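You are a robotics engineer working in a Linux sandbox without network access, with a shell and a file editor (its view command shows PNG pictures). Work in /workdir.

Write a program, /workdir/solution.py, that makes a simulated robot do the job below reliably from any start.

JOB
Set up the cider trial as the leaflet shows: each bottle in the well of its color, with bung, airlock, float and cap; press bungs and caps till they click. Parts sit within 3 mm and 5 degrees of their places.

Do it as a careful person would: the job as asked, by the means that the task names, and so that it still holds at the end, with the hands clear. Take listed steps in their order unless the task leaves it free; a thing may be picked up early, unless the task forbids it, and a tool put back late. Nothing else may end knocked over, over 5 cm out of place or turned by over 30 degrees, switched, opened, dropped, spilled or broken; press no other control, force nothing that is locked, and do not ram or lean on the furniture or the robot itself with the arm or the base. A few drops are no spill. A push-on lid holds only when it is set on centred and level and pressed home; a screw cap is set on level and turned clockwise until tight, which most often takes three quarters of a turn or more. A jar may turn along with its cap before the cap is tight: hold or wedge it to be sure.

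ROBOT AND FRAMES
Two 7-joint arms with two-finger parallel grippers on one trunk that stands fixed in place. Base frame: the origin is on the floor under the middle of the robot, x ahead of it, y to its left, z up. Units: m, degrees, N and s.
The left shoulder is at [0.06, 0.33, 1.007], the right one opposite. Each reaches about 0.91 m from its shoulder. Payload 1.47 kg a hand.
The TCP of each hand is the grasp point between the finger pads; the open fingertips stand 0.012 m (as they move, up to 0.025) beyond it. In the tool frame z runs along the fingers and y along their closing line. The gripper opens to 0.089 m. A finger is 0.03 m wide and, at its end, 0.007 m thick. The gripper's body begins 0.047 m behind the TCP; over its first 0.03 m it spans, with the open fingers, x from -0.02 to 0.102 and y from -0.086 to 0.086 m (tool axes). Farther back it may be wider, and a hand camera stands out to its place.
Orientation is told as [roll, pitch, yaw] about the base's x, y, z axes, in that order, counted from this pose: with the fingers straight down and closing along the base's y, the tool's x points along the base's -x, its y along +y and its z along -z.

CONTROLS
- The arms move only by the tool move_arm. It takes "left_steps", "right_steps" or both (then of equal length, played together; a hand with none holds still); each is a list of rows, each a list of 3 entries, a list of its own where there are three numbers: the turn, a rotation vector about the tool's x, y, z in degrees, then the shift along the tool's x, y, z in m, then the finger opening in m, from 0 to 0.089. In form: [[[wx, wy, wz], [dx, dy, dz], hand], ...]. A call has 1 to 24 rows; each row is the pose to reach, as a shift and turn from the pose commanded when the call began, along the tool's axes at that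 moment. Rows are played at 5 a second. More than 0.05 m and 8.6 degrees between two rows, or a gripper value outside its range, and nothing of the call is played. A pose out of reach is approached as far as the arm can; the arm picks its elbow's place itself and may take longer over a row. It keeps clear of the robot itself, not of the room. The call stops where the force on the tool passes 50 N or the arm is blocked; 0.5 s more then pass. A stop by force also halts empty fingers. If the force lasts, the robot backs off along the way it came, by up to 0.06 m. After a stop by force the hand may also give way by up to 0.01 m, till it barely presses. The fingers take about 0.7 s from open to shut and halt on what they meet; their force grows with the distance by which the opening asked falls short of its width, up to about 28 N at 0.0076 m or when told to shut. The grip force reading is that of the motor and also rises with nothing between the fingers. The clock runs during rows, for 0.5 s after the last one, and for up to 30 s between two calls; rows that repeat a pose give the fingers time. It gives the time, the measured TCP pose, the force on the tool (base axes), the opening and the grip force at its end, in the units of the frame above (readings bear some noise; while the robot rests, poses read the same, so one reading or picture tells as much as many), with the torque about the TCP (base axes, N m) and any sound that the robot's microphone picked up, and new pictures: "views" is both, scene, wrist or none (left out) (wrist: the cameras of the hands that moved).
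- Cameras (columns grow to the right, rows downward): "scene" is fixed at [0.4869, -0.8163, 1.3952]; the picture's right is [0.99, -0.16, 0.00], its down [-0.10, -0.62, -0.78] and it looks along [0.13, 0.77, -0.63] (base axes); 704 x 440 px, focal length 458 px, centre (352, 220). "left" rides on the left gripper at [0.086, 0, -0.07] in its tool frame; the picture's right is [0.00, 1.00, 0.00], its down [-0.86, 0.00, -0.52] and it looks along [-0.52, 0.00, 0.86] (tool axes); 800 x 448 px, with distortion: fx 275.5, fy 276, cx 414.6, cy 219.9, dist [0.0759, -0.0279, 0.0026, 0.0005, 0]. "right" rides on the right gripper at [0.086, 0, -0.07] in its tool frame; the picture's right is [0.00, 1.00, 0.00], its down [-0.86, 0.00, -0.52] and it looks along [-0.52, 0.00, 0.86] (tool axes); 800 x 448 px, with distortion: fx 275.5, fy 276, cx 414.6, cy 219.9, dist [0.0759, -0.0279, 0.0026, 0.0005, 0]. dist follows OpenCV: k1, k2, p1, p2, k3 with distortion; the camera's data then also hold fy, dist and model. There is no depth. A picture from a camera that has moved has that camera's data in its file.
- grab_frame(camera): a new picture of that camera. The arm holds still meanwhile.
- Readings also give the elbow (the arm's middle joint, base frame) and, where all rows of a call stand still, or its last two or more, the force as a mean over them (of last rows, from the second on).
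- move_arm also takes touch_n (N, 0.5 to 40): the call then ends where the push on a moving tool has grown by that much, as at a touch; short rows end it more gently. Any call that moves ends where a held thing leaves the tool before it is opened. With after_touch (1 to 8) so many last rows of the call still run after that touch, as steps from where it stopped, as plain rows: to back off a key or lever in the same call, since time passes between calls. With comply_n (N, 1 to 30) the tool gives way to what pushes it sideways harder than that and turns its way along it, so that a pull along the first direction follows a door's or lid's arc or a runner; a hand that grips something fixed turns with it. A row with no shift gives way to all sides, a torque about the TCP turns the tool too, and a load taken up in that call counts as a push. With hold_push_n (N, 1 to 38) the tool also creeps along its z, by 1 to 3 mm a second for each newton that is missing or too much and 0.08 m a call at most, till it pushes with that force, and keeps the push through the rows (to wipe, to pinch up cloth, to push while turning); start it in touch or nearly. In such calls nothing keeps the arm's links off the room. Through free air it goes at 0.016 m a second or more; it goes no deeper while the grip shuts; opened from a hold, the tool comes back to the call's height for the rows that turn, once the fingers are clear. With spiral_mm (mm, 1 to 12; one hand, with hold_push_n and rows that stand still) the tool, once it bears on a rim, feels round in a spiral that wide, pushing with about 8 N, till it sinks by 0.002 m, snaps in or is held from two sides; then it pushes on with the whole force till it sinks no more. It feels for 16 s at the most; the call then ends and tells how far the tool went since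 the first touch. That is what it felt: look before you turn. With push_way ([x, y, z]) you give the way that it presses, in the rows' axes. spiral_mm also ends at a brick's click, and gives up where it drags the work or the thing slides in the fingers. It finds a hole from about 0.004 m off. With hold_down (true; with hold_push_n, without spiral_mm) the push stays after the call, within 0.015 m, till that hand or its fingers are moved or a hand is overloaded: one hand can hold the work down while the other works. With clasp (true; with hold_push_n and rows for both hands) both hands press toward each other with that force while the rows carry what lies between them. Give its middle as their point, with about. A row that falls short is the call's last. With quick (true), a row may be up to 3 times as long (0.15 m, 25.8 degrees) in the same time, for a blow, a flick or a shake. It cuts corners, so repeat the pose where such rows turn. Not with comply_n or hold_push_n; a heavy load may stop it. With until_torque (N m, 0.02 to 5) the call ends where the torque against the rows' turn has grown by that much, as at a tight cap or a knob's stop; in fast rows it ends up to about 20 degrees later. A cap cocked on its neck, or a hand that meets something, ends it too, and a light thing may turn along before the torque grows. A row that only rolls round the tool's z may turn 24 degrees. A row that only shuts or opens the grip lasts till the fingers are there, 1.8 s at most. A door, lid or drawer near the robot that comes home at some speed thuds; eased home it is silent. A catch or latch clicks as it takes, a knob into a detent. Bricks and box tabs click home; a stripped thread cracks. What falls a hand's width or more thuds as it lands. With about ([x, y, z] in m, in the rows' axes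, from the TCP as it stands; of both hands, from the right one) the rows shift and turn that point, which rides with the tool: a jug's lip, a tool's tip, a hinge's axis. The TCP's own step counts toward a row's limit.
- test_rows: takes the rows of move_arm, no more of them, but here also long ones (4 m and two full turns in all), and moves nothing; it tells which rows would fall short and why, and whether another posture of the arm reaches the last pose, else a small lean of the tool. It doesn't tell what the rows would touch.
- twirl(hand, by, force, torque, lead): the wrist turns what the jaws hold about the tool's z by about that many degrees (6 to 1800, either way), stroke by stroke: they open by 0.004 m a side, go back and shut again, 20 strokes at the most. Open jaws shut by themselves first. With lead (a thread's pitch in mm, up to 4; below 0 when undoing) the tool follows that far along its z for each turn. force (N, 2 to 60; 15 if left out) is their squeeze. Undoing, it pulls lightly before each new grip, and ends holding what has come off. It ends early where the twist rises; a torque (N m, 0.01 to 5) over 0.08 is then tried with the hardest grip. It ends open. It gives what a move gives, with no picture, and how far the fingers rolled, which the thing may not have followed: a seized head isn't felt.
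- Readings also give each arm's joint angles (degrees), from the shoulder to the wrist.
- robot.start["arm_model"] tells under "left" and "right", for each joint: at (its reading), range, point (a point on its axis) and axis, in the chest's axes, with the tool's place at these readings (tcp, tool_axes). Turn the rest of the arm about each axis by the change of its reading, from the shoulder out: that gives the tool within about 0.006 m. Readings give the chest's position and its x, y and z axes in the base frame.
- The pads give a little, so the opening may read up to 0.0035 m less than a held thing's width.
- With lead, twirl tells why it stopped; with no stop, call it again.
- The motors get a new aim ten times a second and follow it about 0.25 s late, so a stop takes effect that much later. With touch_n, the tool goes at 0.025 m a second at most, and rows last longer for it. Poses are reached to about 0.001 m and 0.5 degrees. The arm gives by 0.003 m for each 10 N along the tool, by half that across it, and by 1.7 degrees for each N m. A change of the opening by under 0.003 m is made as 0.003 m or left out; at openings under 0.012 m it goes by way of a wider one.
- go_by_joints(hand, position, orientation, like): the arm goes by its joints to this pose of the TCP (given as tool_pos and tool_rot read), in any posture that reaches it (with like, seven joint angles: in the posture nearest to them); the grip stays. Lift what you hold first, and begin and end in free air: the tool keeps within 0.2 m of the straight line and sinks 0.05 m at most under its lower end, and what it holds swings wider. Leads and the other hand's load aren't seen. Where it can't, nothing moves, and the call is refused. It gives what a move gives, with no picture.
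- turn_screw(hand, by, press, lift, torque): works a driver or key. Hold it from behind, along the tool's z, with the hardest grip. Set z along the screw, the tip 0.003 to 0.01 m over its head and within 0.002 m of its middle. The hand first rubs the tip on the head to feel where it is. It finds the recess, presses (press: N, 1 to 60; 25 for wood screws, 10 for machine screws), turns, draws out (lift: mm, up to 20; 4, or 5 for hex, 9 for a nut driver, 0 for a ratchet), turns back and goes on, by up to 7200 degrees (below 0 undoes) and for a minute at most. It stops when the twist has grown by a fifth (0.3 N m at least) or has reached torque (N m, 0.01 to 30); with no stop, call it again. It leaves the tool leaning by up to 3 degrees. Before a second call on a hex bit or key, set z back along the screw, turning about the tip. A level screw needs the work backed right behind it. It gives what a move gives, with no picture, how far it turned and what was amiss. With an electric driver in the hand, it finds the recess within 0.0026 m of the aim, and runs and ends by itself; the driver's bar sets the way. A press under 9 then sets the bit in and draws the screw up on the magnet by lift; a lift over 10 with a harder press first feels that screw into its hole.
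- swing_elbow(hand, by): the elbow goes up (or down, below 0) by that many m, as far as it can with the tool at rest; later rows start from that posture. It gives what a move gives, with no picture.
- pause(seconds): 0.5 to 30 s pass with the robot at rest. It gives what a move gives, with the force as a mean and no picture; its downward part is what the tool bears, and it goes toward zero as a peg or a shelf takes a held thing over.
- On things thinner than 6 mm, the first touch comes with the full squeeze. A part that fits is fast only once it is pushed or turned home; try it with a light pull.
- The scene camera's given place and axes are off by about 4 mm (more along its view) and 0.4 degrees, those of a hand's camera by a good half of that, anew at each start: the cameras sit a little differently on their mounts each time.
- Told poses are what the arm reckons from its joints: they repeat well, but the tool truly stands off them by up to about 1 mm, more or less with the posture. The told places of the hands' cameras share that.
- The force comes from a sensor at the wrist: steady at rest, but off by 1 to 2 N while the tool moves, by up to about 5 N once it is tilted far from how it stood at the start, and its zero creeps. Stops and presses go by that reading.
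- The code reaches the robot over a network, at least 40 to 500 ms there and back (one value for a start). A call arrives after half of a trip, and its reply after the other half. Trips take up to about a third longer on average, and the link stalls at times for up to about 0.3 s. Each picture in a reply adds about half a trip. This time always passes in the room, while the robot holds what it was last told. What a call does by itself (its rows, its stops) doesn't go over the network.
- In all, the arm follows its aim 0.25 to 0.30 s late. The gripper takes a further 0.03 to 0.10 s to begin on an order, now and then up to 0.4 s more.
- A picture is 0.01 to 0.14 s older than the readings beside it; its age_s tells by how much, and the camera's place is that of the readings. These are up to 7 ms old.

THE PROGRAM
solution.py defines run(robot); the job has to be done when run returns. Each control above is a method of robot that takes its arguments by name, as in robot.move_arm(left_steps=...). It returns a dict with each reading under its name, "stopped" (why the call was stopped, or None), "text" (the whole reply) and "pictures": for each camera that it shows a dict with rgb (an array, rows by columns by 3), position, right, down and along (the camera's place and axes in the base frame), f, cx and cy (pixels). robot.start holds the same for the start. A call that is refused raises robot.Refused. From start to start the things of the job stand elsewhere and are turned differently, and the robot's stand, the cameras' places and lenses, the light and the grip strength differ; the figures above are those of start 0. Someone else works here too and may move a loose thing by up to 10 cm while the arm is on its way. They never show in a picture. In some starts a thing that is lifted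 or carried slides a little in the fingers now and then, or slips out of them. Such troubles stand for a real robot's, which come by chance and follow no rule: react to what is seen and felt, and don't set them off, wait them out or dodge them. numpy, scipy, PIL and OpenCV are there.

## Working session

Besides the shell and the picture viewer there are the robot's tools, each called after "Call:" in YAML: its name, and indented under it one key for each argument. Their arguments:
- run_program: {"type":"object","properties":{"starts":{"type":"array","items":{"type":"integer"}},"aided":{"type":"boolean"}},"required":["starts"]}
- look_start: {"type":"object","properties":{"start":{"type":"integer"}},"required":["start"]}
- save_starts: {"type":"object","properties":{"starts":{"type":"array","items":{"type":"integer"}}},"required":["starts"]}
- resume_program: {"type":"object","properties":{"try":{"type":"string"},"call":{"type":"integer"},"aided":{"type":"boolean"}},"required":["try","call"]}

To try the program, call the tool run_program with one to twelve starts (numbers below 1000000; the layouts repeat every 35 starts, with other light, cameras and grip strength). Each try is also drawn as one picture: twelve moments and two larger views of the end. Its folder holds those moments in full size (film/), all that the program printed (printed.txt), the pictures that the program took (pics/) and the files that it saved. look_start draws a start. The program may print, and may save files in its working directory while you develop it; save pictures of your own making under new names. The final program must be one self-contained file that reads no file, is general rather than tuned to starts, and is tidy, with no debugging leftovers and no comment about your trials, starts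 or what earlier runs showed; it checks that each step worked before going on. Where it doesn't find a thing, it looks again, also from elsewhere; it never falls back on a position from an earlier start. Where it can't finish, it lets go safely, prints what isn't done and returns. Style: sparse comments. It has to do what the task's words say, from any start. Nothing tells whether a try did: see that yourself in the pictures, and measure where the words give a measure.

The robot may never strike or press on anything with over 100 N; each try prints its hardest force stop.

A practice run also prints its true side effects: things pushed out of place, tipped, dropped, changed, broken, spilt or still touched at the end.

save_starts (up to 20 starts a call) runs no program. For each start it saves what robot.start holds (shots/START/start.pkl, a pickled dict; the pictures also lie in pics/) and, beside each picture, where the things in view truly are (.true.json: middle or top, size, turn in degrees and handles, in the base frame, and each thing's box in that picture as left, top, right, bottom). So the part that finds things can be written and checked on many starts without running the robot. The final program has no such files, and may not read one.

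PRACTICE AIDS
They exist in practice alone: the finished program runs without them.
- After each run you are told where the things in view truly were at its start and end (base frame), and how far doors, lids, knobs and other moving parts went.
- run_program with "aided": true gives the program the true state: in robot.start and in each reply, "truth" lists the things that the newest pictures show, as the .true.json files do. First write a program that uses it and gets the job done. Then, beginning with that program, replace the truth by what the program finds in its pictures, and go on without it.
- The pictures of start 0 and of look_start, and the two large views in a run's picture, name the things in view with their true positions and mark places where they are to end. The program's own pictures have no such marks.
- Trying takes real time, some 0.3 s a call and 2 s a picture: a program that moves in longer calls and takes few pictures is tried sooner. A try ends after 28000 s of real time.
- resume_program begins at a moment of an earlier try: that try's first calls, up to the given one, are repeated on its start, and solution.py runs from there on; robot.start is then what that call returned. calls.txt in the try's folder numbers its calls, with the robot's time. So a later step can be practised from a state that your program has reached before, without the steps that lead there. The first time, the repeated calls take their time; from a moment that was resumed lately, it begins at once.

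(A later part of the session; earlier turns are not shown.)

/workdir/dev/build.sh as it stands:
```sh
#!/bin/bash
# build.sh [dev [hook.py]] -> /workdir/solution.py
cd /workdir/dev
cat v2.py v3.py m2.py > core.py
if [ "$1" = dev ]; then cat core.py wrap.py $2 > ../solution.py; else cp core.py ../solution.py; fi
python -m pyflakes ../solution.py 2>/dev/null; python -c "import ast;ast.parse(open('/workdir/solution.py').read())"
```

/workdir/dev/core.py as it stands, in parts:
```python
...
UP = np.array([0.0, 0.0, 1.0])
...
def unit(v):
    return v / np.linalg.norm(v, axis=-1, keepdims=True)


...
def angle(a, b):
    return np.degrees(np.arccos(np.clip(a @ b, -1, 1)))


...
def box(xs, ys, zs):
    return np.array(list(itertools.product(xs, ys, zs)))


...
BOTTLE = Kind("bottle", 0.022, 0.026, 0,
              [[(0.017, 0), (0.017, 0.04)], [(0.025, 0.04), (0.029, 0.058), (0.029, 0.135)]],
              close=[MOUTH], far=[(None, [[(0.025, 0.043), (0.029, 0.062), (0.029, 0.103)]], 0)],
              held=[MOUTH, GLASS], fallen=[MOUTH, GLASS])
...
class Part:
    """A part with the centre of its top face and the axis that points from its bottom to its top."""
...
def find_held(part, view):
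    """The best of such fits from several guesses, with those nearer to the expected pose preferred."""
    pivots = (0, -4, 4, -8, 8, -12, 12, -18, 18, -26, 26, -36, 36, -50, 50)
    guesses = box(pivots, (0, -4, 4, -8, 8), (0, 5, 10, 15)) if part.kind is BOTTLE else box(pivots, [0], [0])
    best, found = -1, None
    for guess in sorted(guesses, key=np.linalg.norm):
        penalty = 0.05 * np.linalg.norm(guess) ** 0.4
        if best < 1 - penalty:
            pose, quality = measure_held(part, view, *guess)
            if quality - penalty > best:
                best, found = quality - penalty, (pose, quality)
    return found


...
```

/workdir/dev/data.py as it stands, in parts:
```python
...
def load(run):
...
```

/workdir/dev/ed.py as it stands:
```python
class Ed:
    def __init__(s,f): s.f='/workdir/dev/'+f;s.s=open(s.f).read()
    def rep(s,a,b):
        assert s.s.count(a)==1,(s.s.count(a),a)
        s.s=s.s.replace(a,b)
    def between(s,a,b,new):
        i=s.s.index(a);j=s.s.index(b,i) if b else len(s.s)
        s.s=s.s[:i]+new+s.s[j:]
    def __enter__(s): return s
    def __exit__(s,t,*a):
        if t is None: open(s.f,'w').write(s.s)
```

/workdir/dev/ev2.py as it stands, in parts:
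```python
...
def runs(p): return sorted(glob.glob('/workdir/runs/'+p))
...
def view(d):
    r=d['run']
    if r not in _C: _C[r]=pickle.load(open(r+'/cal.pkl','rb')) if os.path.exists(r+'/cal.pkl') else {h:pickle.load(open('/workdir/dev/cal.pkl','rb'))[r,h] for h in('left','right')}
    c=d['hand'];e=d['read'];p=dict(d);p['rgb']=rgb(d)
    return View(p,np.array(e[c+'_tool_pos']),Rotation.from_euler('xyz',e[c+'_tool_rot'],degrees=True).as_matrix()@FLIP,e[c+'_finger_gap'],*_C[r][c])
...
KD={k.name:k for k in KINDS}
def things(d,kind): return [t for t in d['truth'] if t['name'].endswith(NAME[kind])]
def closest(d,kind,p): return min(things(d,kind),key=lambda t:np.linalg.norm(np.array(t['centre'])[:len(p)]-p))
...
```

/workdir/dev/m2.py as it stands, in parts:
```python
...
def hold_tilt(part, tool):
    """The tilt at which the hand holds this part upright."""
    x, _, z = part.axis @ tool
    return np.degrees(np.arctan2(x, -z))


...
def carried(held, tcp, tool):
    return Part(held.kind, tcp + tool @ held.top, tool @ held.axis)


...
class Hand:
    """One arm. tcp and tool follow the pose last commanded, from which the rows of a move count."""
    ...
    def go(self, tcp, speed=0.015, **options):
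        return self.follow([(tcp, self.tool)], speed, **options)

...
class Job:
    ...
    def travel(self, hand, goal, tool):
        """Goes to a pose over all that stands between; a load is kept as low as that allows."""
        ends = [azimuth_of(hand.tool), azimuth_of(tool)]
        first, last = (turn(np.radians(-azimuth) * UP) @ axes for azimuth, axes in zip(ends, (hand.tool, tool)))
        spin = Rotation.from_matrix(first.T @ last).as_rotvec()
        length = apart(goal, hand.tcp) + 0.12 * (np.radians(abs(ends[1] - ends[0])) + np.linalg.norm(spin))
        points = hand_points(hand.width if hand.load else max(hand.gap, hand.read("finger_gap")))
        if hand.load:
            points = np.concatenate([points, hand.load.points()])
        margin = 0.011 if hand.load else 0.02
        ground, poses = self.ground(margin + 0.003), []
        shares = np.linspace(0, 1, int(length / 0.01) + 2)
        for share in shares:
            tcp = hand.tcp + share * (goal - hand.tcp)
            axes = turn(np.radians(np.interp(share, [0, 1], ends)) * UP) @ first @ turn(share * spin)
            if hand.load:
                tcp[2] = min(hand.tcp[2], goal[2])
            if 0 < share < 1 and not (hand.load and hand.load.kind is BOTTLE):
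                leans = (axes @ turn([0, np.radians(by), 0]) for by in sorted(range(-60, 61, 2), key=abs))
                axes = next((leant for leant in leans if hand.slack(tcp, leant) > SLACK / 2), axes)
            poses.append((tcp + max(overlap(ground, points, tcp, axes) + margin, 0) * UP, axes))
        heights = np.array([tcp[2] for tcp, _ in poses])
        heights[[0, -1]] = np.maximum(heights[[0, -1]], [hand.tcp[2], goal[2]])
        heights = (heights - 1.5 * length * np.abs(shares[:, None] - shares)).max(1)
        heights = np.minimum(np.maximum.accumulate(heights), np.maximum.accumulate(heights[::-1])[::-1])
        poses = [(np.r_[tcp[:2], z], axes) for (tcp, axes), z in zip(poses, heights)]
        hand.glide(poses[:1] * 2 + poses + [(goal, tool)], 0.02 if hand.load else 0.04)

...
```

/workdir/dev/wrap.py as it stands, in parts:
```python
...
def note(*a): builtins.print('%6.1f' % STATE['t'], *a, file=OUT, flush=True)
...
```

```bash
cd /workdir/dev; cat > hook_slide.py <<'EOF'
import random
SLIDE = {'bottle': (.006, .015), 'bung': (.002, .005), 'airlock': (.005, .02), 'float': (.003, .008), 'cap': (.001, .004)}
SL = {'rng': None, 'by': 0}
_mount = Job.mount
def mount(s, part, site):
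    if SL['rng'] is None: SL['rng'] = random.Random(int(s.robot.start['left_tool_pos'][0] * 1e4) + 7)
    SL['by'] = SL['rng'].uniform(*SLIDE[part.kind.name]) * (SL['rng'].random() < .7)
    return _mount(s, part, site)
Job.mount = mount
_set_gap = Hand.set_gap
def set_gap(s, gap):
    if gap == 0.0 and STATE['tag'].startswith('pick') and SL['by']:
        note('   SLIDE', '%.4f' % SL['by']); s.go(s.tcp + SL['by'] * UP); SL['by'] = 0
    return _set_gap(s, gap)
Hand.set_gap = set_gap
print = lambda *a: note('PRINT', *a)
EOF
./build.sh dev hook_slide.py; cat ev.sh
```

```text
#!/bin/bash
# ev.sh RUN : compact event list
for r in /workdir/runs/$1; do echo "== $(basename $r)"; grep "DROP\|HOOK\|unfold\|PRINT\|=examine\|heard thud\|passed its\|=plan.*R(\|Error" $r/out.txt | sed 's/PRINT The //; s/  */ /g' | cut -c1-${3:-110} | head -${2:-22}; done
```

Call:
run_program:
  starts: [43,44,45,46,47,48]
  aided: true

```text
start 43: the program ran to its end; ended at 1899 s after 857 calls; force stops 0; side effects: none; picture: runs/036_start43/film.png
truly, at the start (base frame, m): soapstone block middle [0.703, -0.024, 0.757], turned -93.0 degrees; red label bottle middle [0.659, 0.348, 0.815], turned -88.0 degrees; airlock middle [0.595, -0.28, 0.789], turned -90.0 degrees; airlock float middle [0.595, -0.345, 0.769], turned -90.0 degrees; yellow label bottle middle [0.749, 0.352, 0.815], turned -88.0 degrees; airlock middle [0.685, -0.28, 0.789], turned -90.0 degrees; airlock float middle [0.685, -0.345, 0.769], turned -90.0 degrees; green label bottle middle [0.569, 0.344, 0.815], turned -88.0 degrees; airlock middle [0.775, -0.28, 0.789], turned -90.0 degrees; airlock float middle [0.775, -0.345, 0.769], turned -90.0 degrees; rubber bung middle [0.573,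 0.249, 0.762], turned -88.0 degrees; dust cap middle [0.595, -0.411, 0.754], turned -90.0 degrees; rubber bung middle [0.663, 0.253, 0.762], turned -88.0 degrees; dust cap middle [0.685, -0.411, 0.754], turned -90.0 degrees; rubber bung middle [0.753, 0.257, 0.762], turned -88.0 degrees; dust cap middle [0.775, -0.411, 0.754], turned -90.0 degrees
truly, at the end (base frame, m): soapstone block middle [0.704, -0.024, 0.757], turned -93.0 degrees; red label bottle middle [0.709, 0.061, 0.816], turned -111.0 degrees; airlock middle [0.552, -0.156, 0.765], turned 168.0 degrees; airlock float middle [0.703, -0.023, 0.92], turned -137.0 degrees; yellow label bottle middle [0.704, -0.024, 0.816], turned -118.0 degrees; airlock middle [0.698, -0.108, 0.911], turned -162.0 degrees; airlock float middle [0.568, -0.06, 0.761], turned -142.0 degrees; green label bottle middle [0.699, -0.108, 0.816], turned -123.0 degrees; airlock middle [0.703, -0.024, 0.911], turned -136.0 degrees; airlock float middle [0.7, -0.108, 0.92], turned -129.0 degrees; rubber bung middle [0.699, -0.108, 0.882], turned -111.0 degrees; dust cap middle [0.481, -0.183, 0.754], turned -155.0 degrees; rubber bung middle [0.704, -0.024, 0.882], turned -108.0 degrees; dust cap middle [0.698, -0.108, 0.949], turned -145.0 degrees; rubber bung middle [0.709, 0.061, 0.882], turned -102.0 degrees; dust cap middle [0.703, -0.024, 0.949], turned -123.0 degrees

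start 44: the program ran to its end; ended at 953 s after 471 calls; force stops 0; side effects: none; picture: runs/036_start44/film.png
truly, at the start (base frame, m): soapstone block middle [0.718, -0.009, 0.757], turned -109.0 degrees; red label bottle middle [0.674, 0.344, 0.815], turned -85.0 degrees; airlock middle [0.591, -0.288, 0.789], turned -91.0 degrees; airlock float middle [0.591, -0.353, 0.769], turned -91.0 degrees; yellow label bottle middle [0.764, 0.352, 0.815], turned -85.0 degrees; airlock middle [0.681, -0.289, 0.789], turned -91.0 degrees; airlock float middle [0.681, -0.354, 0.769], turned -91.0 degrees; green label bottle middle [0.585, 0.337, 0.815], turned -85.0 degrees; airlock middle [0.771, -0.29, 0.789], turned -91.0 degrees; airlock float middle [0.771, -0.355, 0.769], turned -91.0 degrees; rubber bung middle [0.592, 0.242, 0.762], turned -85.0 degrees; dust cap middle [0.59, -0.419, 0.754], turned -91.0 degrees; rubber bung middle [0.682, 0.249, 0.762], turned -85.0 degrees; dust cap middle [0.68, -0.42, 0.754], turned -91.0 degrees; rubber bung middle [0.772, 0.257, 0.762], turned -85.0 degrees; dust cap middle [0.77, -0.421, 0.754], turned -91.0 degrees
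truly, at the end (base frame, m): soapstone block middle [0.718, -0.009, 0.757], turned -109.0 degrees; red label bottle middle [0.745, 0.07, 0.816], turned -102.0 degrees; airlock middle [0.745, 0.07, 0.911], turned -65.0 degrees; airlock float middle [0.746, 0.069, 0.92], turned -64.0 degrees; yellow label bottle middle [0.717, -0.009, 0.816], turned -115.0 degrees; airlock middle [0.718, -0.008, 0.912], turned -67.0 degrees; airlock float middle [0.719, -0.009, 0.92], turned -60.0 degrees; green label bottle middle [0.69, -0.09, 0.816], turned -119.0 degrees; airlock middle [0.69, -0.09, 0.911], turned -73.0 degrees; airlock float middle [0.69, -0.09, 0.92], turned -71.0 degrees; rubber bung middle [0.69, -0.09, 0.882], turned -109.0 degrees; dust cap middle [0.745, 0.07, 0.949], turned -50.0 degrees; rubber bung middle [0.717, -0.009, 0.882], turned -13.0 degrees; dust cap middle [0.718, -0.008, 0.949], turned -53.0 degrees; rubber bung middle [0.745, 0.07, 0.882], turned -131.0 degrees; dust cap middle [0.69, -0.09, 0.949], turned -61.0 degrees

start 45: the program ran to its end; ended at 1297 s after 583 calls; force stops 0; side effects: none; picture: runs/036_start45/film.png
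truly, at the start (base frame, m): soapstone block middle [0.749, 0.018, 0.757], turned -91.0 degrees; red label bottle middle [0.672, 0.356, 0.815], turned -81.0 degrees; airlock middle [0.595, -0.28, 0.789], turned -90.0 degrees; airlock float middle [0.595, -0.345, 0.769], turned -90.0 degrees; yellow label bottle middle [0.761, 0.37, 0.815], turned -81.0 degrees; airlock middle [0.685, -0.28, 0.789], turned -90.0 degrees; airlock float middle [0.685, -0.345, 0.769], turned -90.0 degrees; green label bottle middle [0.583, 0.343, 0.815], turned -81.0 degrees; airlock middle [0.775, -0.28, 0.789], turned -90.0 degrees; airlock float middle [0.775, -0.345, 0.769], turned -90.0 degrees; rubber bung middle [0.598, 0.249, 0.762], turned -81.0 degrees; dust cap middle [0.595, -0.411, 0.754], turned -90.0 degrees; rubber bung middle [0.687, 0.263, 0.762], turned -81.0 degrees; dust cap middle [0.685, -0.411, 0.754], turned -90.0 degrees; rubber bung middle [0.776, 0.276, 0.762], turned -81.0 degrees; dust cap middle [0.775, -0.411, 0.754], turned -90.0 degrees
truly, at the end (base frame, m): soapstone block middle [0.749, 0.018, 0.757], turned -91.0 degrees; red label bottle middle [0.75, 0.103, 0.816], turned -101.0 degrees; airlock middle [0.75, 0.103, 0.911], turned -64.0 degrees; airlock float middle [0.748, -0.067, 0.92], turned -49.0 degrees; yellow label bottle middle [0.749, 0.018, 0.816], turned -106.0 degrees; airlock middle [0.748, 0.018, 0.911], turned -68.0 degrees; airlock float middle [0.751, 0.103, 0.92], turned -37.0 degrees; green label bottle middle [0.747, -0.066, 0.816], turned -114.0 degrees; airlock middle [0.746, -0.067, 0.911], turned -164.0 degrees; airlock float middle [0.75, 0.017, 0.92], turned -43.0 degrees; rubber bung middle [0.747, -0.066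, 0.882], turned -105.0 degrees; dust cap middle [0.75, 0.103, 0.949], turned -35.0 degrees; rubber bung middle [0.749, 0.018, 0.882], turned -98.0 degrees; dust cap middle [0.748, 0.018, 0.949], turned 46.0 degrees; rubber bung middle [0.75, 0.103, 0.882], turned 28.0 degrees; dust cap middle [0.746, -0.067, 0.949], turned -51.0 degrees

start 46: the program ran to its end; ended at 3265 s after 1245 calls; force stops 0; side effects: none; picture: runs/036_start46/film.png
truly, at the start (base frame, m): soapstone block middle [0.761, 0.002, 0.757], turned -91.0 degrees; red label bottle middle [0.66, 0.359, 0.815], turned -81.0 degrees; airlock middle [0.595, -0.28, 0.789], turned -90.0 degrees; airlock float middle [0.595, -0.345, 0.769], turned -90.0 degrees; yellow label bottle middle [0.749, 0.373, 0.815], turned -81.0 degrees; airlock middle [0.685, -0.28, 0.789], turned -90.0 degrees; airlock float middle [0.685, -0.345, 0.769], turned -90.0 degrees; green label bottle middle [0.571, 0.345, 0.815], turned -81.0 degrees; airlock middle [0.775, -0.28, 0.789], turned -90.0 degrees; airlock float middle [0.775, -0.345, 0.769], turned -90.0 degrees; rubber bung middle [0.585, 0.251, 0.762], turned -81.0 degrees; dust cap middle [0.595, -0.411, 0.754], turned -90.0 degrees; rubber bung middle [0.674, 0.265, 0.762], turned -81.0 degrees; dust cap middle [0.685, -0.411, 0.754], turned -90.0 degrees; rubber bung middle [0.763, 0.279, 0.762], turned -81.0 degrees; dust cap middle [0.775, -0.411, 0.754], turned -90.0 degrees
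truly, at the end (base frame, m): soapstone block middle [0.763, 0.012, 0.757], turned -92.0 degrees; red label bottle middle [0.766, 0.096, 0.816], turned -103.0 degrees; airlock middle [0.766, 0.096, 0.911], turned -66.0 degrees; airlock float middle [0.758, -0.072, 0.92], turned -108.0 degrees; yellow label bottle middle [0.763, 0.011, 0.816], turned -111.0 degrees; airlock middle [0.76, -0.073, 0.912], turned -57.0 degrees; green label bottle middle [0.76, -0.073, 0.816], turned -114.0 degrees; airlock middle [0.763, 0.012, 0.912], turned -81.0 degrees; airlock float middle [0.763, 0.013, 0.92], turned -83.0 degrees; rubber bung middle [0.76, -0.073, 0.882], turned -106.0 degrees; dust cap middle [0.766, 0.096, 0.949], turned 54.0 degrees; rubber bung middle [0.763, 0.011, 0.882], turned -101.0 degrees; dust cap middle [0.689, -0.196, 0.754], turned -129.0 degrees; rubber bung middle [0.766, 0.096, 0.882], turned -96.0 degrees; bottle board middle [0.667, 0.315, 0.744], turned -81.0 degrees

start 47: the program ran to its end; ended at 1184 s after 596 calls; force stops 0; side effects: none; picture: runs/036_start47/film.png
truly, at the start (base frame, m): soapstone block middle [0.738, -0.068, 0.757], turned -120.0 degrees; red label bottle middle [0.685, 0.334, 0.815], turned -89.0 degrees; airlock middle [0.595, -0.28, 0.789], turned -90.0 degrees; airlock float middle [0.595, -0.345, 0.769], turned -90.0 degrees; yellow label bottle middle [0.775, 0.336, 0.815], turned -89.0 degrees; airlock middle [0.685, -0.28, 0.789], turned -90.0 degrees; airlock float middle [0.685, -0.345, 0.769], turned -90.0 degrees; green label bottle middle [0.595, 0.332, 0.815], turned -89.0 degrees; airlock middle [0.775, -0.28, 0.789], turned -90.0 degrees; airlock float middle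 [0.775, -0.345, 0.769], turned -90.0 degrees; rubber bung middle [0.597, 0.237, 0.762], turned -89.0 degrees; dust cap middle [0.595, -0.411, 0.754], turned -90.0 degrees; rubber bung middle [0.687, 0.239, 0.762], turned -89.0 degrees; dust cap middle [0.685, -0.411, 0.754], turned -90.0 degrees; rubber bung middle [0.777, 0.241, 0.762], turned -89.0 degrees; dust cap middle [0.775, -0.411, 0.754], turned -90.0 degrees
truly, at the end (base frame, m): soapstone block middle [0.738, -0.068, 0.757], turned -120.0 degrees; red label bottle middle [0.78, 0.005, 0.816], turned -113.0 degrees; airlock middle [0.78, 0.004, 0.911], turned -71.0 degrees; airlock float middle [0.781, 0.004, 0.92], turned -66.0 degrees; yellow label bottle middle [0.737, -0.068, 0.816], turned -118.0 degrees; airlock middle [0.737, -0.068, 0.912], turned -74.0 degrees; airlock float middle [0.737, -0.069, 0.92], turned -68.0 degrees; green label bottle middle [0.696, -0.142, 0.816], turned -129.0 degrees; airlock middle [0.696, -0.141, 0.911], turned -60.0 degrees; airlock float middle [0.695, -0.143, 0.92], turned -67.0 degrees; rubber bung middle [0.696, -0.142, 0.882], turned -116.0 degrees; dust cap middle [0.78, 0.004, 0.949], turned -121.0 degrees; rubber bung middle [0.737, -0.068, 0.882], turned 164.0 degrees; dust cap middle [0.737, -0.068, 0.949], turned -60.0 degrees; rubber bung middle [0.78, 0.005, 0.882], turned -39.0 degrees; dust cap middle [0.696, -0.141, 0.949], turned -65.0 degrees

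start 48: the program ran to its end; ended at 815 s after 350 calls; force stops 0; side effects: none; picture: runs/036_start48/film.png
truly, at the start (base frame, m): soapstone block middle [0.726, -0.053, 0.757], turned -82.0 degrees; red label bottle middle [0.684, 0.336, 0.815], turned -87.0 degrees; airlock middle [0.588, -0.298, 0.789], turned -92.0 degrees; airlock float middle [0.586, -0.363, 0.769], turned -92.0 degrees; yellow label bottle middle [0.774, 0.34, 0.815], turned -87.0 degrees; airlock middle [0.678, -0.301, 0.789], turned -92.0 degrees; airlock float middle [0.676, -0.366, 0.769], turned -92.0 degrees; green label bottle middle [0.594, 0.332, 0.815], turned -87.0 degrees; airlock middle [0.768, -0.304, 0.789], turned -92.0 degrees; airlock float middle [0.766, -0.369, 0.769], turned -92.0 degrees; rubber bung middle [0.598, 0.237, 0.762], turned -87.0 degrees; dust cap middle [0.584, -0.429, 0.754], turned -92.0 degrees; rubber bung middle [0.688, 0.241, 0.762], turned -87.0 degrees; dust cap middle [0.674, -0.432, 0.754], turned -92.0 degrees; rubber bung middle [0.778, 0.245, 0.762], turned -87.0 degrees; dust cap middle [0.764, -0.435, 0.754], turned -92.0 degrees
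truly, at the end (base frame, m): soapstone block middle [0.726, -0.053, 0.757], turned -82.0 degrees; red label bottle middle [0.616, 0.099, 0.769], turned -21.0 degrees; airlock middle [0.588, -0.298, 0.789], turned -92.0 degrees; airlock float middle [0.586, -0.363, 0.769], turned -92.0 degrees; yellow label bottle middle [0.726, -0.054, 0.816], turned -117.0 degrees; airlock middle [0.678, -0.301, 0.789], turned -92.0 degrees; airlock float middle [0.676, -0.366, 0.769], turned -92.0 degrees; green label bottle middle [0.738, -0.136, 0.816], turned -122.0 degrees; airlock middle [0.768, -0.304, 0.789], turned -92.0 degrees; airlock float middle [0.766, -0.369, 0.769], turned -92.0 degrees; rubber bung middle [0.612, 0.186, 0.755], turned -108.0 degrees; dust cap middle [0.584, -0.429, 0.754], turned -92.0 degrees; rubber bung middle [0.72, 0.187, 0.758], turned -172.0 degrees; dust cap middle [0.674, -0.432, 0.754], turned -92.0 degrees; rubber bung middle [0.778, 0.246, 0.762], turned -88.0 degrees; dust cap middle [0.764, -0.435, 0.754], turned -92.0 degrees
```

```bash
cd /workdir/dev; ./build.sh; cp ../solution.py final_036.py; cp final_031.py ../solution.py; for s in 43 44 45 46 47 48; do echo "== $s"; grep "SLIDE\|PRINT\|=find_held\|heard thud\|passed its\|=seated False\|>mount" ../runs/036_start$s/out.txt | sed 's/PRINT The //; s/  */ /g; s/>mount #[0-9]* \([a-z]*\).*/M \1/; s/=find_held ([a-z]*\[[^]]*\]/H/' | cut -c1-70 | awk '{ if ($2=="M") printf "\n"; printf "%s |", $0 }' | cut -c1-420; echo; done
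```

```text
== 43

 33.3 M bottle | 47.4 SLIDE 0.0118 | 63.2 H 0.924) |
 82.5 M bottle | 106.8 H 0.992) |
 125.9 M bottle | 136.0 SLIDE 0.0144 | 147.5 H[-0. -0.02 1. ] 0.975) |
 166.6 M bung | 175.1 SLIDE 0.0020 | 188.3 H 1.000) |
 239.7 M bung | 252.2 SLIDE 0.0027 | 263.1 H 1.000) |
 317.1 M bung | 326.2 SLIDE 0.0022 | 336.2 H 0.905) |
 389.4 M airlock | 406.1 SLIDE 0.0175 | 419.1 H[0.11 0.06 0.99] 0.432) | 419.1 airlock: it has shifted in the fingers. | 440.4 airlock: it is not where it was. | 478.1 airlock: a finger met something. | 537.0 airlock: the arm did not get through. | 551.5 airlock: it is not where it was. | 602.5 airlock: a finger met something. | 639.6 airlock: a finger met something. | 696.5 airlock: a finger met something. |
 698.2 M airlock | 711.6 airlock: it is not where it was. | 789.1 H 0.827) |
 835.2 M airlock | 849.5 airlock: it is not where it was. |1019.8 H[-0.02 -0.01 1. ] 0.813) |
1035.4 M airlock |1046.4 airlock: a finger met something. |1083.5 airlock: a finger met something. |1123.4 airlock: a finger met something. |1163.7 airlock: a finger met something. |
1165.3 M float |1172.8 float: it is not where it was. |1206.6 H 0.759) |1219.9 H[0.17 0.08 0.98] 0.889) |1222.0 H 0.967) |1233.3 H[0.01 0. 1. ] 0.957) |1244.6 H 1.000) |1258.2 H 0.978) |1269.7 H 1.000) |1278.5 float: it does not go in. |1293.3 float: it is not where it was. |1305.7 float: the arm did not get through. |1342.2 H 0.924) |
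1356.2 M float |1362.2 float: it is not where it was. |1388.5 SLIDE 0.0054 |1398.6 H 0.691) |
1414.8 M cap |1420.6 cap: it is not where it was. |1446.1 SLIDE 0.0036 |1458.9 H 0.962) |
1489.8 M cap |1496.9 cap: it is not where it was. |1522.4 SLIDE 0.0012 |1531.8 H 0.987) |
1558.8 M airlock |1570.1 airlock: a finger met something. |1611.1 airlock: a finger met something. |1651.7 airlock: a finger met something. |1692.7 airlock: a finger met something. |
1694.3 M airlock |1705.4 airlock: a finger met something. |1745.6 airlock: a finger met something. |1805.9 airlock: a finger met something. |1888.3 airlock: a finger met something. |1898.7 PRINT Not done in well 3: airlock, float, cap. |

== 44

 36.0 M bottle | 51.1 SLIDE 0.0084 | 67.3 H 0.967) |
 87.5 M bottle | 99.8 SLIDE 0.0114 | 114.0 H 0.959) |
 131.4 M bottle | 142.1 SLIDE 0.0144 | 153.7 H[ 0.07 -0.06 1. ] 0.943) cpu 3s | 159.0 H 0.967) |
 176.4 M bung | 185.5 SLIDE 0.0047 | 199.6 H 0.962) |
 257.1 M bung | 263.2 bung: it is not where it was. | 312.9 H 0.982) |
 369.7 M bung | 379.6 SLIDE 0.0039 | 385.1 bung: it slipped out of the fingers. | 416.2 bung: it is not where it was. | 461.2 H 0.999) |
 517.0 M airlock | 534.5 SLIDE 0.0126 | 548.7 H 0.682) |
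 566.0 M airlock | 577.6 SLIDE 0.0108 | 589.8 H 0.887) |
 606.9 M airlock | 627.5 H 0.732) |
 646.7 M float | 671.7 H 0.877) |
 689.4 M float | 715.7 H 0.950) |
 732.9 M float | 744.7 SLIDE 0.0067 | 758.2 H 0.890) |
 774.5 M cap | 801.9 H 0.988) |
 834.2 M cap | 863.6 H 0.949) |
 891.7 M cap | 903.7 SLIDE 0.0038 | 917.5 H 0.976) |

== 45

 37.3 M bottle | 53.5 SLIDE 0.0088 | 70.3 H 0.940) |
 92.5 M bottle | 106.0 SLIDE 0.0141 | 120.2 H[-0.03 -0.04 1. ] 0.975) | 123.4 H 0.975) |
 145.0 M bottle | 167.6 H 0.967) |
 187.0 M bung | 197.3 SLIDE 0.0038 | 210.8 H[ 0.11 -0.07 0.99] 0.979) |
 273.6 M bung | 296.9 H 0.945) |
 364.2 M bung | 369.1 bung: it is not where it was. | 412.7 SLIDE 0.0033 | 458.1 H 0.982) |
 517.6 M airlock | 553.1 H 0.870) |
 574.0 M airlock | 588.1 SLIDE 0.0106 | 601.1 H 0.938) |
 618.6 M airlock | 630.7 SLIDE 0.0178 | 642.5 H[0.09 0.03 1. ] 0.533) | 642.5 airlock: it has shifted in the fingers. | 662.5 airlock: it is not where it was. | 769.2 H 0.874) |
 793.6 M float | 800.2 float: it is not where it was. | 832.7 SLIDE 0.0048 | 847.1 H 0.955) |
 863.5 M float | 872.2 float: it is not where it was. | 906.5 SLIDE 0.0058 | 918.3 H 0.914) |
 937.6 M float | 945.4 float: it is not where it was. | 978.6 SLIDE 0.0044 | 991.0 H 0.833) |
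1010.5 M cap |1018.5 cap: it is not where it was. |1073.2 H 0.974) |
1106.0 M cap |1116.8 cap: it is not where it was. |1165.9 H 0.975) |
1202.9 M cap |1211.0 cap: it is not where it was. |1241.3 SLIDE 0.0032 |1253.3 H 1.000) |

== 46

 37.8 M bottle | 53.5 SLIDE 0.0103 | 70.2 H[-0.01 0.01 1. ] 0.875) |
 90.4 M bottle | 104.9 SLIDE 0.0064 | 119.2 H 0.975) |
 138.8 M bottle | 161.0 H 0.876) |
 181.3 M bung | 191.2 SLIDE 0.0037 | 204.6 H 0.982) |
 263.2 M bung | 275.5 SLIDE 0.0022 | 287.4 H 0.881) |
 347.9 M bung | 357.9 SLIDE 0.0049 | 368.2 H[ 0.01 -0.01 1. ] 0.983) |
 426.5 M airlock | 458.1 H 0.822) |
 475.2 M airlock | 488.3 SLIDE 0.0175 | 497.2 airlock: it slipped out of the fingers. | 544.6 H 0.882) |
 561.9 M airlock | 568.9 airlock: it is not where it was. |1025.8 airlock: it is not where it was. |1059.7 airlock: no hand can get at it. |1096.8 airlock: no hand can get at it. |
1099.2 M airlock |1099.2 airlock: no hand can get at it. |1472.5 airlock: it was not found. |1947.6 airlock: no hand can get at it. |
1953.7 M float |1960.2 float: it is not where it was. |1991.1 SLIDE 0.0035 |2004.0 H 0.673) |2004.0 float: its seat is not as it was. |2039.3 float: it is not where it was. |2156.8 H 1.000) |
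2175.6 M float |2189.1 float: it is not where it was. |2229.2 H 0.820) |
2247.8 M cap |2256.3 cap: it is not where it was. |2346.6 cap: the arm did not get through. |2362.6 cap: it is not where it was. |2411.8 cap: a finger met something. |2595.3 H 0.880) |
2644.0 M cap |2657.2 cap: it is not where it was. |2697.4 cap: it is not where it was. |2745.0 SLIDE 0.0017 |2757.8 H 1.000) |
2791.9 M airlock |2791.9 airlock: no hand can get at it. |2827.8 airlock: no hand can get at it. |
2837.2 M airlock |2837.2 airlock: no hand can get at it. |2882.9 SLIDE 0.0173 |2890.4 H[0.08 0.03 1. ] 0.605) |2892.7 H[-0.02 -0. 1. ] 0.616) |2907.5 H[-0.08 -0.02 1. ] 0.819) |2909.8 H 0.861) |
2926.4 M float |2932.0 float: it is not where it was. |2962.7 SLIDE 0.0070 |2971.3 H[0.02 0.01 1. ] 0.818) |
2987.1 M cap |2993.3 cap: it is not where it was. |3022.5 cap: a finger met something. |3063.8 cap: a finger met something. |3105.2 cap: a finger met something. |3134.1 cap: a finger met something. |
3135.9 M cap |3142.9 cap: a finger met something. |3184.2 cap: a finger met something. |3227.4 cap: a finger met something. |3256.4 cap: a finger met something. |3265.0 PRINT Not done in well 1: cap. |

== 47

 34.5 M bottle | 64.1 H 0.960) |
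 80.7 M bottle | 92.4 SLIDE 0.0116 | 106.7 H[-0.14 0.06 0.99] 0.893) cpu 5s | 106.7 bottle: it cannot be set in as it is held. | 133.0 H 0.984) |
 150.7 M bottle | 161.1 SLIDE 0.0142 | 173.4 H[ 0.07 -0.06 1. ] 0.893) cpu 5s | 180.6 H 0.951) |
 196.8 M bung | 205.8 SLIDE 0.0026 | 219.0 H 1.000) |
 272.0 M bung | 278.9 bung: it is not where it was. | 315.2 SLIDE 0.0038 | 424.6 H 0.982) |
 476.0 M bung | 481.3 bung: it is not where it was. | 517.4 SLIDE 0.0030 | 546.8 H 1.000) |
 604.8 M airlock | 633.8 H 0.898) |
 648.8 M airlock | 667.6 H 0.933) |
 683.9 M airlock | 693.1 SLIDE 0.0133 | 702.4 H[-0.04 -0.01 1. ] 0.638) | 714.0 H 0.641) | 725.0 H 0.631) | 738.8 H[0.01 0. 1. ] 0.554) | 738.8 airlock: it has shifted in the fingers. | 756.9 airlock: it is not where it was. | 835.0 H[0.03 0.01 1. ] 0.907) |
 867.3 M float | 888.3 H 0.830) |
 901.9 M float | 923.2 H[0.01 0.01 1. ] 0.897) |
 936.8 M float | 946.5 float: it is not where it was. | 974.0 SLIDE 0.0038 | 983.7 H[0.01 0.01 1. ] 0.892) |
 998.8 M cap |1005.4 cap: it is not where it was. |1030.4 SLIDE 0.0026 |1049.4 H 1.000) |
1076.3 M cap |1090.9 SLIDE 0.0021 |1103.7 H 1.000) |
1129.7 M cap |1140.8 SLIDE 0.0019 |1152.8 H 0.987) |

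== 48

 34.4 M bottle | 48.9 SLIDE 0.0089 | 65.9 H 0.895) |
 84.5 M bottle | 111.0 H 0.950) |
 128.4 M bottle | 139.3 SLIDE 0.0147 | 151.0 bottle: it slipped out of the fingers. | 156.5 =seated False | 331.6 bottle: it was not found. | 479.7 bottle: it was not found. |
 482.4 M bottle | 626.7 bottle: it was not found. | 805.7 bottle: it was not found. | 808.5 PRINT Stopped, as a bottle is lost and may lie in the way. | 815.0 PRINT Not done in well 1: bung, airlock, float, cap. | 815.0 PRINT Not done in well 2: bung, airlock, float, cap. | 815.0 PRINT Not done in well 3: bottle, bung, airlock, float, cap. |
```

```bash
cd /workdir/dev; python - <<'EOF'
from ed import Ed
with Ed('m2.py') as e:
    e.rep('''        """Goes to a pose over all that stands between; a load is kept as low as that allows."""''',
          '''        """Goes to a pose over all that stands between; a load is kept low, but with room to slide in the fingers."""''')
    e.rep('''            points = np.concatenate([points, hand.load.points()])
''','''            slide = -hand.load.kind.grip / 2 * UP @ hand.tool
            points = np.concatenate([points, hand.load.points(), hand.load.points() + slide])
''')
with Ed('v2.py') as e:
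    e.rep('''    guesses = box(pivots, (0, -4, 4, -8, 8), (0, 5, 10, 15)) if part.kind is BOTTLE else box(pivots, [0], [0])
    best, found = -1, None
    for guess in sorted(guesses, key=np.linalg.norm):
''','''    rolls = (0, -4, 4, -8, 8) if part.kind is BOTTLE else (0,)
    best, found = -1, None
    for guess in sorted(box(pivots, rolls, np.arange(0, 700 * part.kind.grip, 5)), key=np.linalg.norm):
''')
EOF
cat v2.py v3.py m2.py > core.py
cat > t49.py <<'EOF'
from ev2 import *
import re,sys,time
from multiprocessing import Pool
def cases(pat,kinds):
    for r in runs(pat):
        if not os.path.exists(r+'/out.txt'): continue
        D=load(r);prev=None
        for d in D:
            t=d['tag'].split()
            if not t or len(t)<2 or t[1] not in kinds or not d['truth'] or not things(d,t[1]): continue
            if t[0]=='pick': prev=d
            elif t[0]=='insert' and prev is not None: yield r,prev,d,t[1]; prev=None
def one(c):
    r,a,d,k=c;K=KD[k];va,v=view(a),view(d);T0=closest(a,k,va.tcp);T=closest(d,k,v.tcp)
    if T0['tilt']>4: return None
    tilt=hold_tilt(Part(K,np.zeros(3)),va.tool)
    p0=Part(K,np.array(T0['centre'])+UP*K.height/2)
    held=Part(K,((p0.top-va.tcp)@va.tool)*[1,0,1],unit(UP@va.tool*[1,0,1]));b=carried(held,v.tcp,v.tool)
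    n,q=find_held(b,v)
    return r[-11:],d['read']['time_s'],k,1000*(b.middle-T['centre'])[2],T['tilt'],angle(n.axis,UP),q,*(1000*(n.middle-T['centre']))
if __name__=='__main__':
    with Pool(2) as P: R=[r for r in P.map(one,list(cases(sys.argv[1],sys.argv[2].split(',')))) if r]
    for k in sys.argv[2].split(','):
        A=np.array([r[3:] for r in R if r[2]==k]);print(k,len(A),'slide tilt est q ex ey ez',A.mean(0).round(2),A.std(0).round(2))
    for r in R:
        if abs(r[4]-r[5])>2.5 or r[6]<.65 or np.hypot(r[7],r[8])>2.2 or abs(r[9])>3.5: print(*r[:3],np.round(r[3:],1))
EOF
time python t49.py '036*' bung,airlock,float,cap; time python t49.py '030*' bung,airlock,float,cap
```

```text
bung 11 slide tilt est q ex ey ez [ 3.45  0.09  0.26  0.95 -0.06  0.07 -1.16] [1.69 0.29 0.15 0.07 0.73 0.46 1.03]
airlock 15 slide tilt est q ex ey ez [ 6.2   2.2   2.02  0.85 -0.05  0.38  0.45] [7.37 5.18 2.86 0.08 2.32 1.55 0.89]
float 15 slide tilt est q ex ey ez [ 2.37  4.93  1.27  0.86  1.23  0.76 -0.95] [ 2.98 13.08  2.52  0.08  4.04  2.52  3.54]
cap 12 slide tilt est q ex ey ez [ 1.86  0.08  0.39  0.97 -0.6  -0.5  -2.16] [1.34 0.28 0.12 0.03 0.73 0.68 1.  ]
036_start43 419.1 airlock [15.8 20.   7.3  0.7  5.4  5.6 -0.4]
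036_start43 1206.6 float [ -1.   25.   10.6   0.9   2.6   0.  -10.8]
036_start43 1398.6 float [5.8 0.  0.4 0.8 1.  0.1 4.3]
036_start43 1531.8 cap [ 0.6  0.   0.3  0.9 -1.8 -0.5 -4.5]
036_start45 642.5 airlock [18.6  5.   8.4  0.6 -7.   0.6 -1.7]
036_start46 2004.0 float [-2.6 48.   0.4  0.6 16.  10.  -7.5]
bung 24 slide tilt est q ex ey ez [ 0.71  0.12  0.25  0.96 -0.42  0.46 -2.9 ] [0.3  0.33 0.14 0.06 0.49 0.51 0.75]
airlock 24 slide tilt est q ex ey ez [-0.38  0.12  0.87  0.88  0.28  0.12  0.85] [0.39 0.33 0.23 0.03 0.43 0.73 0.55]
float 23 slide tilt est q ex ey ez [ 0.09  0.17  0.63  0.91 -0.17  0.11 -0.09] [0.31 0.38 0.8  0.04 0.55 0.77 1.45]
cap 24 slide tilt est q ex ey ez [ 0.06  0.08  0.65  0.98 -0.49 -0.17 -2.19] [0.37 0.28 1.61 0.02 0.62 0.62 1.32]
30_start112 263.6 bung [ 0.6  0.   0.4  0.8 -0.5 -0.2 -4.3]
30_start113 666.5 cap [ 0.2  0.   0.6  1.  -1.5  0.6 -3.8]
30_start113 718.8 cap [ 0.5  0.   0.4  1.  -1.7  0.9 -3.5]
30_start113 772.0 cap [ 0.1  0.   0.6  1.  -1.5  1.1 -4.1]
30_start114 359.8 bung [ 0.7  0.   0.1  1.  -1.1  0.3 -3.7]
30_start115 181.0 bung [ 0.2  0.   0.1  1.  -0.5  0.8 -4.4]
30_start117 188.8 bung [ 0.2  1.   0.6  1.  -0.   0.9 -3.6]
30_start117 268.2 bung [ 0.8  0.   0.3  1.  -0.4  0.7 -3.6]
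30_start117 619.0 float [ 0.1  1.   4.2  1.  -2.1 -0.8 -6.1]
30_start117 715.5 cap [-0.5  1.   8.3  1.  -0.8 -0.6 -2.9]
30_start117 766.6 cap [-0.5  0.   0.3  0.9 -1.7 -0.5 -4.4]
30_start119 749.8 cap [-0.   1.   0.1  1.  -0.6  0.2 -3.9]
real	0m8.272s
user	0m13.784s
sys	0m0.451s

real	0m5.843s
user	0m9.981s
sys	0m0.390s
```

```bash
cd /workdir/dev; python - <<'EOF'
from ed import Ed
with Ed('v2.py') as e:
    e.rep('''    best, found = -1, None
    for guess in sorted(box(pivots, rolls, np.arange(0, 700 * part.kind.grip, 5)), key=np.linalg.norm):
''','''    slides = range(0, int(1000 * part.kind.grip) - 6, 5)
    best, found = -1, None
    for guess in sorted(box(pivots, rolls, slides), key=np.linalg.norm):
''')
EOF
cat v2.py v3.py m2.py > core.py; python t49.py '030*' float,cap; grep "find_held (cap\|find_held (float" ../runs/030_start117/out.txt; grep -n "" ../runs/036_start43/out.txt | sed -n '/1558.8/,/1620/p' | cut -c1-170 | head -30;  grep -n "" ../runs/036_start46/out.txt | sed -n '/2987.1/,/3070/p' | cut -c1-170 | head -34
```

```text
float 23 slide tilt est q ex ey ez [ 0.09  0.17  0.63  0.91 -0.17  0.11 -0.09] [0.31 0.38 0.8  0.04 0.55 0.77 1.45]
cap 24 slide tilt est q ex ey ez [ 0.06  0.08  0.65  0.98 -0.49 -0.17 -2.19] [0.37 0.28 1.61 0.02 0.62 0.62 1.32]
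30_start113 666.5 cap [ 0.2  0.   0.6  1.  -1.5  0.6 -3.8]
30_start113 718.8 cap [ 0.5  0.   0.4  1.  -1.7  0.9 -3.5]
30_start113 772.0 cap [ 0.1  0.   0.6  1.  -1.5  1.1 -4.1]
30_start117 619.0 float [ 0.1  1.   4.2  1.  -2.1 -0.8 -6.1]
30_start117 715.5 cap [-0.5  1.   8.3  1.  -0.8 -0.6 -2.9]
30_start117 766.6 cap [-0.5  0.   0.3  0.9 -1.7 -0.5 -4.4]
30_start119 749.8 cap [-0.   1.   0.1  1.  -0.6  0.2 -3.9]
 544.8    =find_held (float[ 0.7311 -0.0178  1.0124] 0.889)
 582.0    =find_held (float[ 0.6868 -0.0889  1.0149] 0.835)
 619.0    =find_held (float[ 0.6425 -0.1573  1.0136] 0.889)
 658.5    =find_held (cap[ 0.7311 -0.0187  0.9809][0.01 0.01 1.  ] 1.000)
 715.5    =find_held (cap[ 0.6858 -0.0898  0.9807] 0.987)
 766.6    =find_held (cap[ 0.6427 -0.1574  0.9796] 0.987)
614:1558.8   =press True
615:1558.8 >mount #732  airlock[ 0.5599 -0.1176  0.7657][0.22 0.98 0.  ] site[0.708 0.06 ]
616:1558.8  >plan #732  airlock[ 0.5599 -0.1176  0.7657][0.22 0.98 0.  ] site[0.708 0.06 ]
617:1558.8   =plan (right G(78,-25,w33) None)
618:1558.8  >pick #732  right airlock[ 0.5599 -0.1176  0.7657][0.22 0.98 0.  ] G(78,-25,w33)
619:1563.4    =measure (airlock[ 0.5607 -0.1174  0.7653][0.21 0.98 0.01] 0.985)
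620:1563.4    =measure (airlock[ 0.5607 -0.1173  0.7647][0.21 0.98 0.01] 0.984)
621:1567.9    =measure (airlock[ 0.5605 -0.1191  0.7646][0.22 0.98 0.  ] 0.877)
622:1567.9    =measure (airlock[ 0.5608 -0.1175  0.7661][0.21 0.98 0.01] 0.935)
623:1570.1    stopped stopped in row 6 (right hand): the force on the tool changed by as much as was asked; the 
624:1570.1 PRINT The airlock: a finger met something.
625:1570.1  >recover #738  airlock[ 0.5608 -0.1175  0.7661][0.21 0.98 0.01]
626:1571.8  >search #739  airlock[ 0.5608 -0.1175  0.7661][0.21 0.98 0.01]
627:1579.9    =identify (airlock[ 0.5601 -0.1162  0.7651][0.21 0.98 0.01] 0.976)
628:1579.9    =identify (airlock[ 0.5602 -0.1162  0.7652][0.21 0.98 0.01] 0.970)
629:1579.9    =identify (airlock[ 0.5617 -0.0483  0.7662][-0.22  0.98 -0.03] 0.286)
630:1579.9    =identify (airlock[ 0.5602 -0.1162  0.7652][0.21 0.98 0.01] 0.964)
631:1579.9    =identify (airlock[ 0.5875 -0.6067  0.7621][0.94 0.33 0.09] 0.283)
632:1579.9   >examine #743  airlock[ 0.5601 -0.1162  0.7651][0.21 0.98 0.01]
633:1592.9     =identify (airlock[ 0.5604 -0.1174  0.7653][0.21 0.98 0.  ] 0.938) cpu 10s
634:1592.9    =examine (airlock[ 0.5604 -0.1174  0.7653][0.21 0.98 0.  ] 0.938) cpu 10s
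635:1592.9  >plan #749  airlock[ 0.5604 -0.1174  0.7653][0.21 0.98 0.  ] site[0.708 0.06 ]
636:1592.9   =plan (right G(78,-25,w33) None)
637:1592.9  >pick #749  right airlock[ 0.5604 -0.1174  0.7653][0.21 0.98 0.  ] G(78,-25,w33)
638:1604.5    =measure (airlock[ 0.5604 -0.1173  0.7651][0.21 0.98 0.01] 0.992)
639:1604.5    =measure (airlock[ 0.5604 -0.1172  0.7646][0.21 0.98 0.01] 0.992)
640:1609.0    =measure (airlock[ 0.5604 -0.1191  0.7647][0.21 0.98 0.  ] 0.870)
641:1609.0    =measure (airlock[ 0.5607 -0.1174  0.7663][0.21 0.98 0.02] 0.928)
642:1611.1    stopped stopped in row 6 (right hand): the force on the tool changed by as much as was asked; the 
643:1611.1 PRINT The airlock: a finger met something.
835:2987.1    =measure (float[ 0.7588 -0.0722  0.9405] 0.721)
836:2987.1   =seated True
837:2987.1 >mount #1113  cap[ 0.775  -0.412   0.7592] site[ 0.761 -0.082]
838:2987.1  >plan #1113  cap[ 0.775  -0.412   0.7592] site[ 0.761 -0.082]
839:2987.1   =plan (right G(-7,30,w39) None)
840:2987.1  >pick #1113  right cap[ 0.775  -0.412   0.7592] G(-7,30,w39)
841:2993.3    =measure (cap[ 0.7761 -0.4011  0.7592] 0.000)
842:2993.3 PRINT The cap: it is not where it was.
843:2993.3  >recover #1115  cap[ 0.775  -0.412   0.7592]
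844:2995.6  >search #1116  cap[ 0.775  -0.412   0.7592]
845:3001.3    =identify (cap[ 0.7682 -0.396   0.7592] 0.000)
846:3001.3    =identify (cap[ 0.6874 -0.1984  0.7608] 1.000)
847:3001.3    =identify (cap[ 0.6874 -0.1984  0.7608] 0.989)
848:3001.3   >examine #1120  cap[ 0.6874 -0.1984  0.7608]
849:3013.2     =identify (cap[ 0.6877 -0.1979  0.7599] 0.857)
850:3013.2    =examine (cap[ 0.6877 -0.1979  0.7599] 0.857)
851:3013.2  >plan #1126  cap[ 0.6877 -0.1979  0.7599] site[ 0.761 -0.082]
852:3013.2   =plan (right G(12,30,w39) None)
853:3013.2  >pick #1126  right cap[ 0.6877 -0.1979  0.7599] G(12,30,w39)
854:3018.4    =measure (cap[ 0.6878 -0.1979  0.7607] 1.000)
855:3018.4    =measure (cap[ 0.6877 -0.1979  0.7624] 0.976)
856:3020.7    =measure (cap[ 0.6883 -0.198   0.7618] 0.869)
857:3020.7    =measure (cap[ 0.6878 -0.1981  0.7603] 0.894)
858:3022.5    stopped stopped in row 3 (right hand): the force on the tool changed by as much as was asked; the 
859:3022.5 PRINT The cap: a finger met something.
860:3022.5  >recover #1131  cap[ 0.6878 -0.1981  0.7603]
861:3024.3  >search #1132  cap[ 0.6878 -0.1981  0.7603]
862:3030.3    =identify (cap[ 0.6874 -0.1981  0.7601] 0.882)
863:3030.3    =identify (cap[ 0.6874 -0.1981  0.7601] 0.903)
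864:3030.3   >examine #1136  cap[ 0.6874 -0.1981  0.7601]
865:3041.2     =identify (cap[ 0.688  -0.198   0.7593] 0.829)
866:3041.2    =examine (cap[ 0.688  -0.198   0.7593] 0.829)
867:3041.2  >plan #1142  cap[ 0.688  -0.198   0.7593] site[ 0.761 -0.082]
868:3041.2   =plan (left G(-40,35,w39) None)
```

View /workdir/runs/036_start43/film.png

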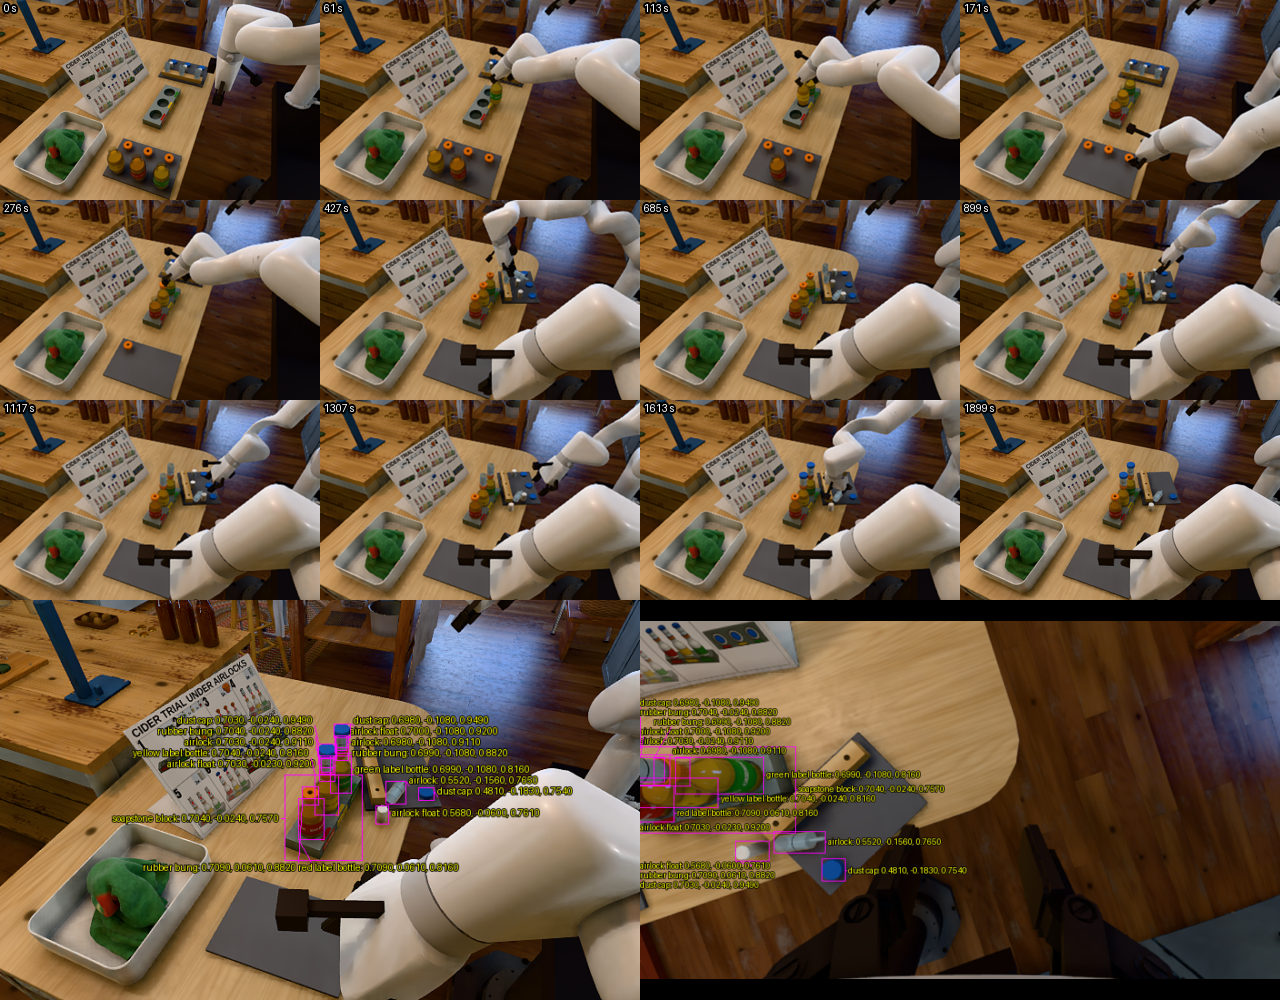

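```bash
cd /workdir/dev; ./build.sh dev hook_slide.py
```

```text
(no output)
```

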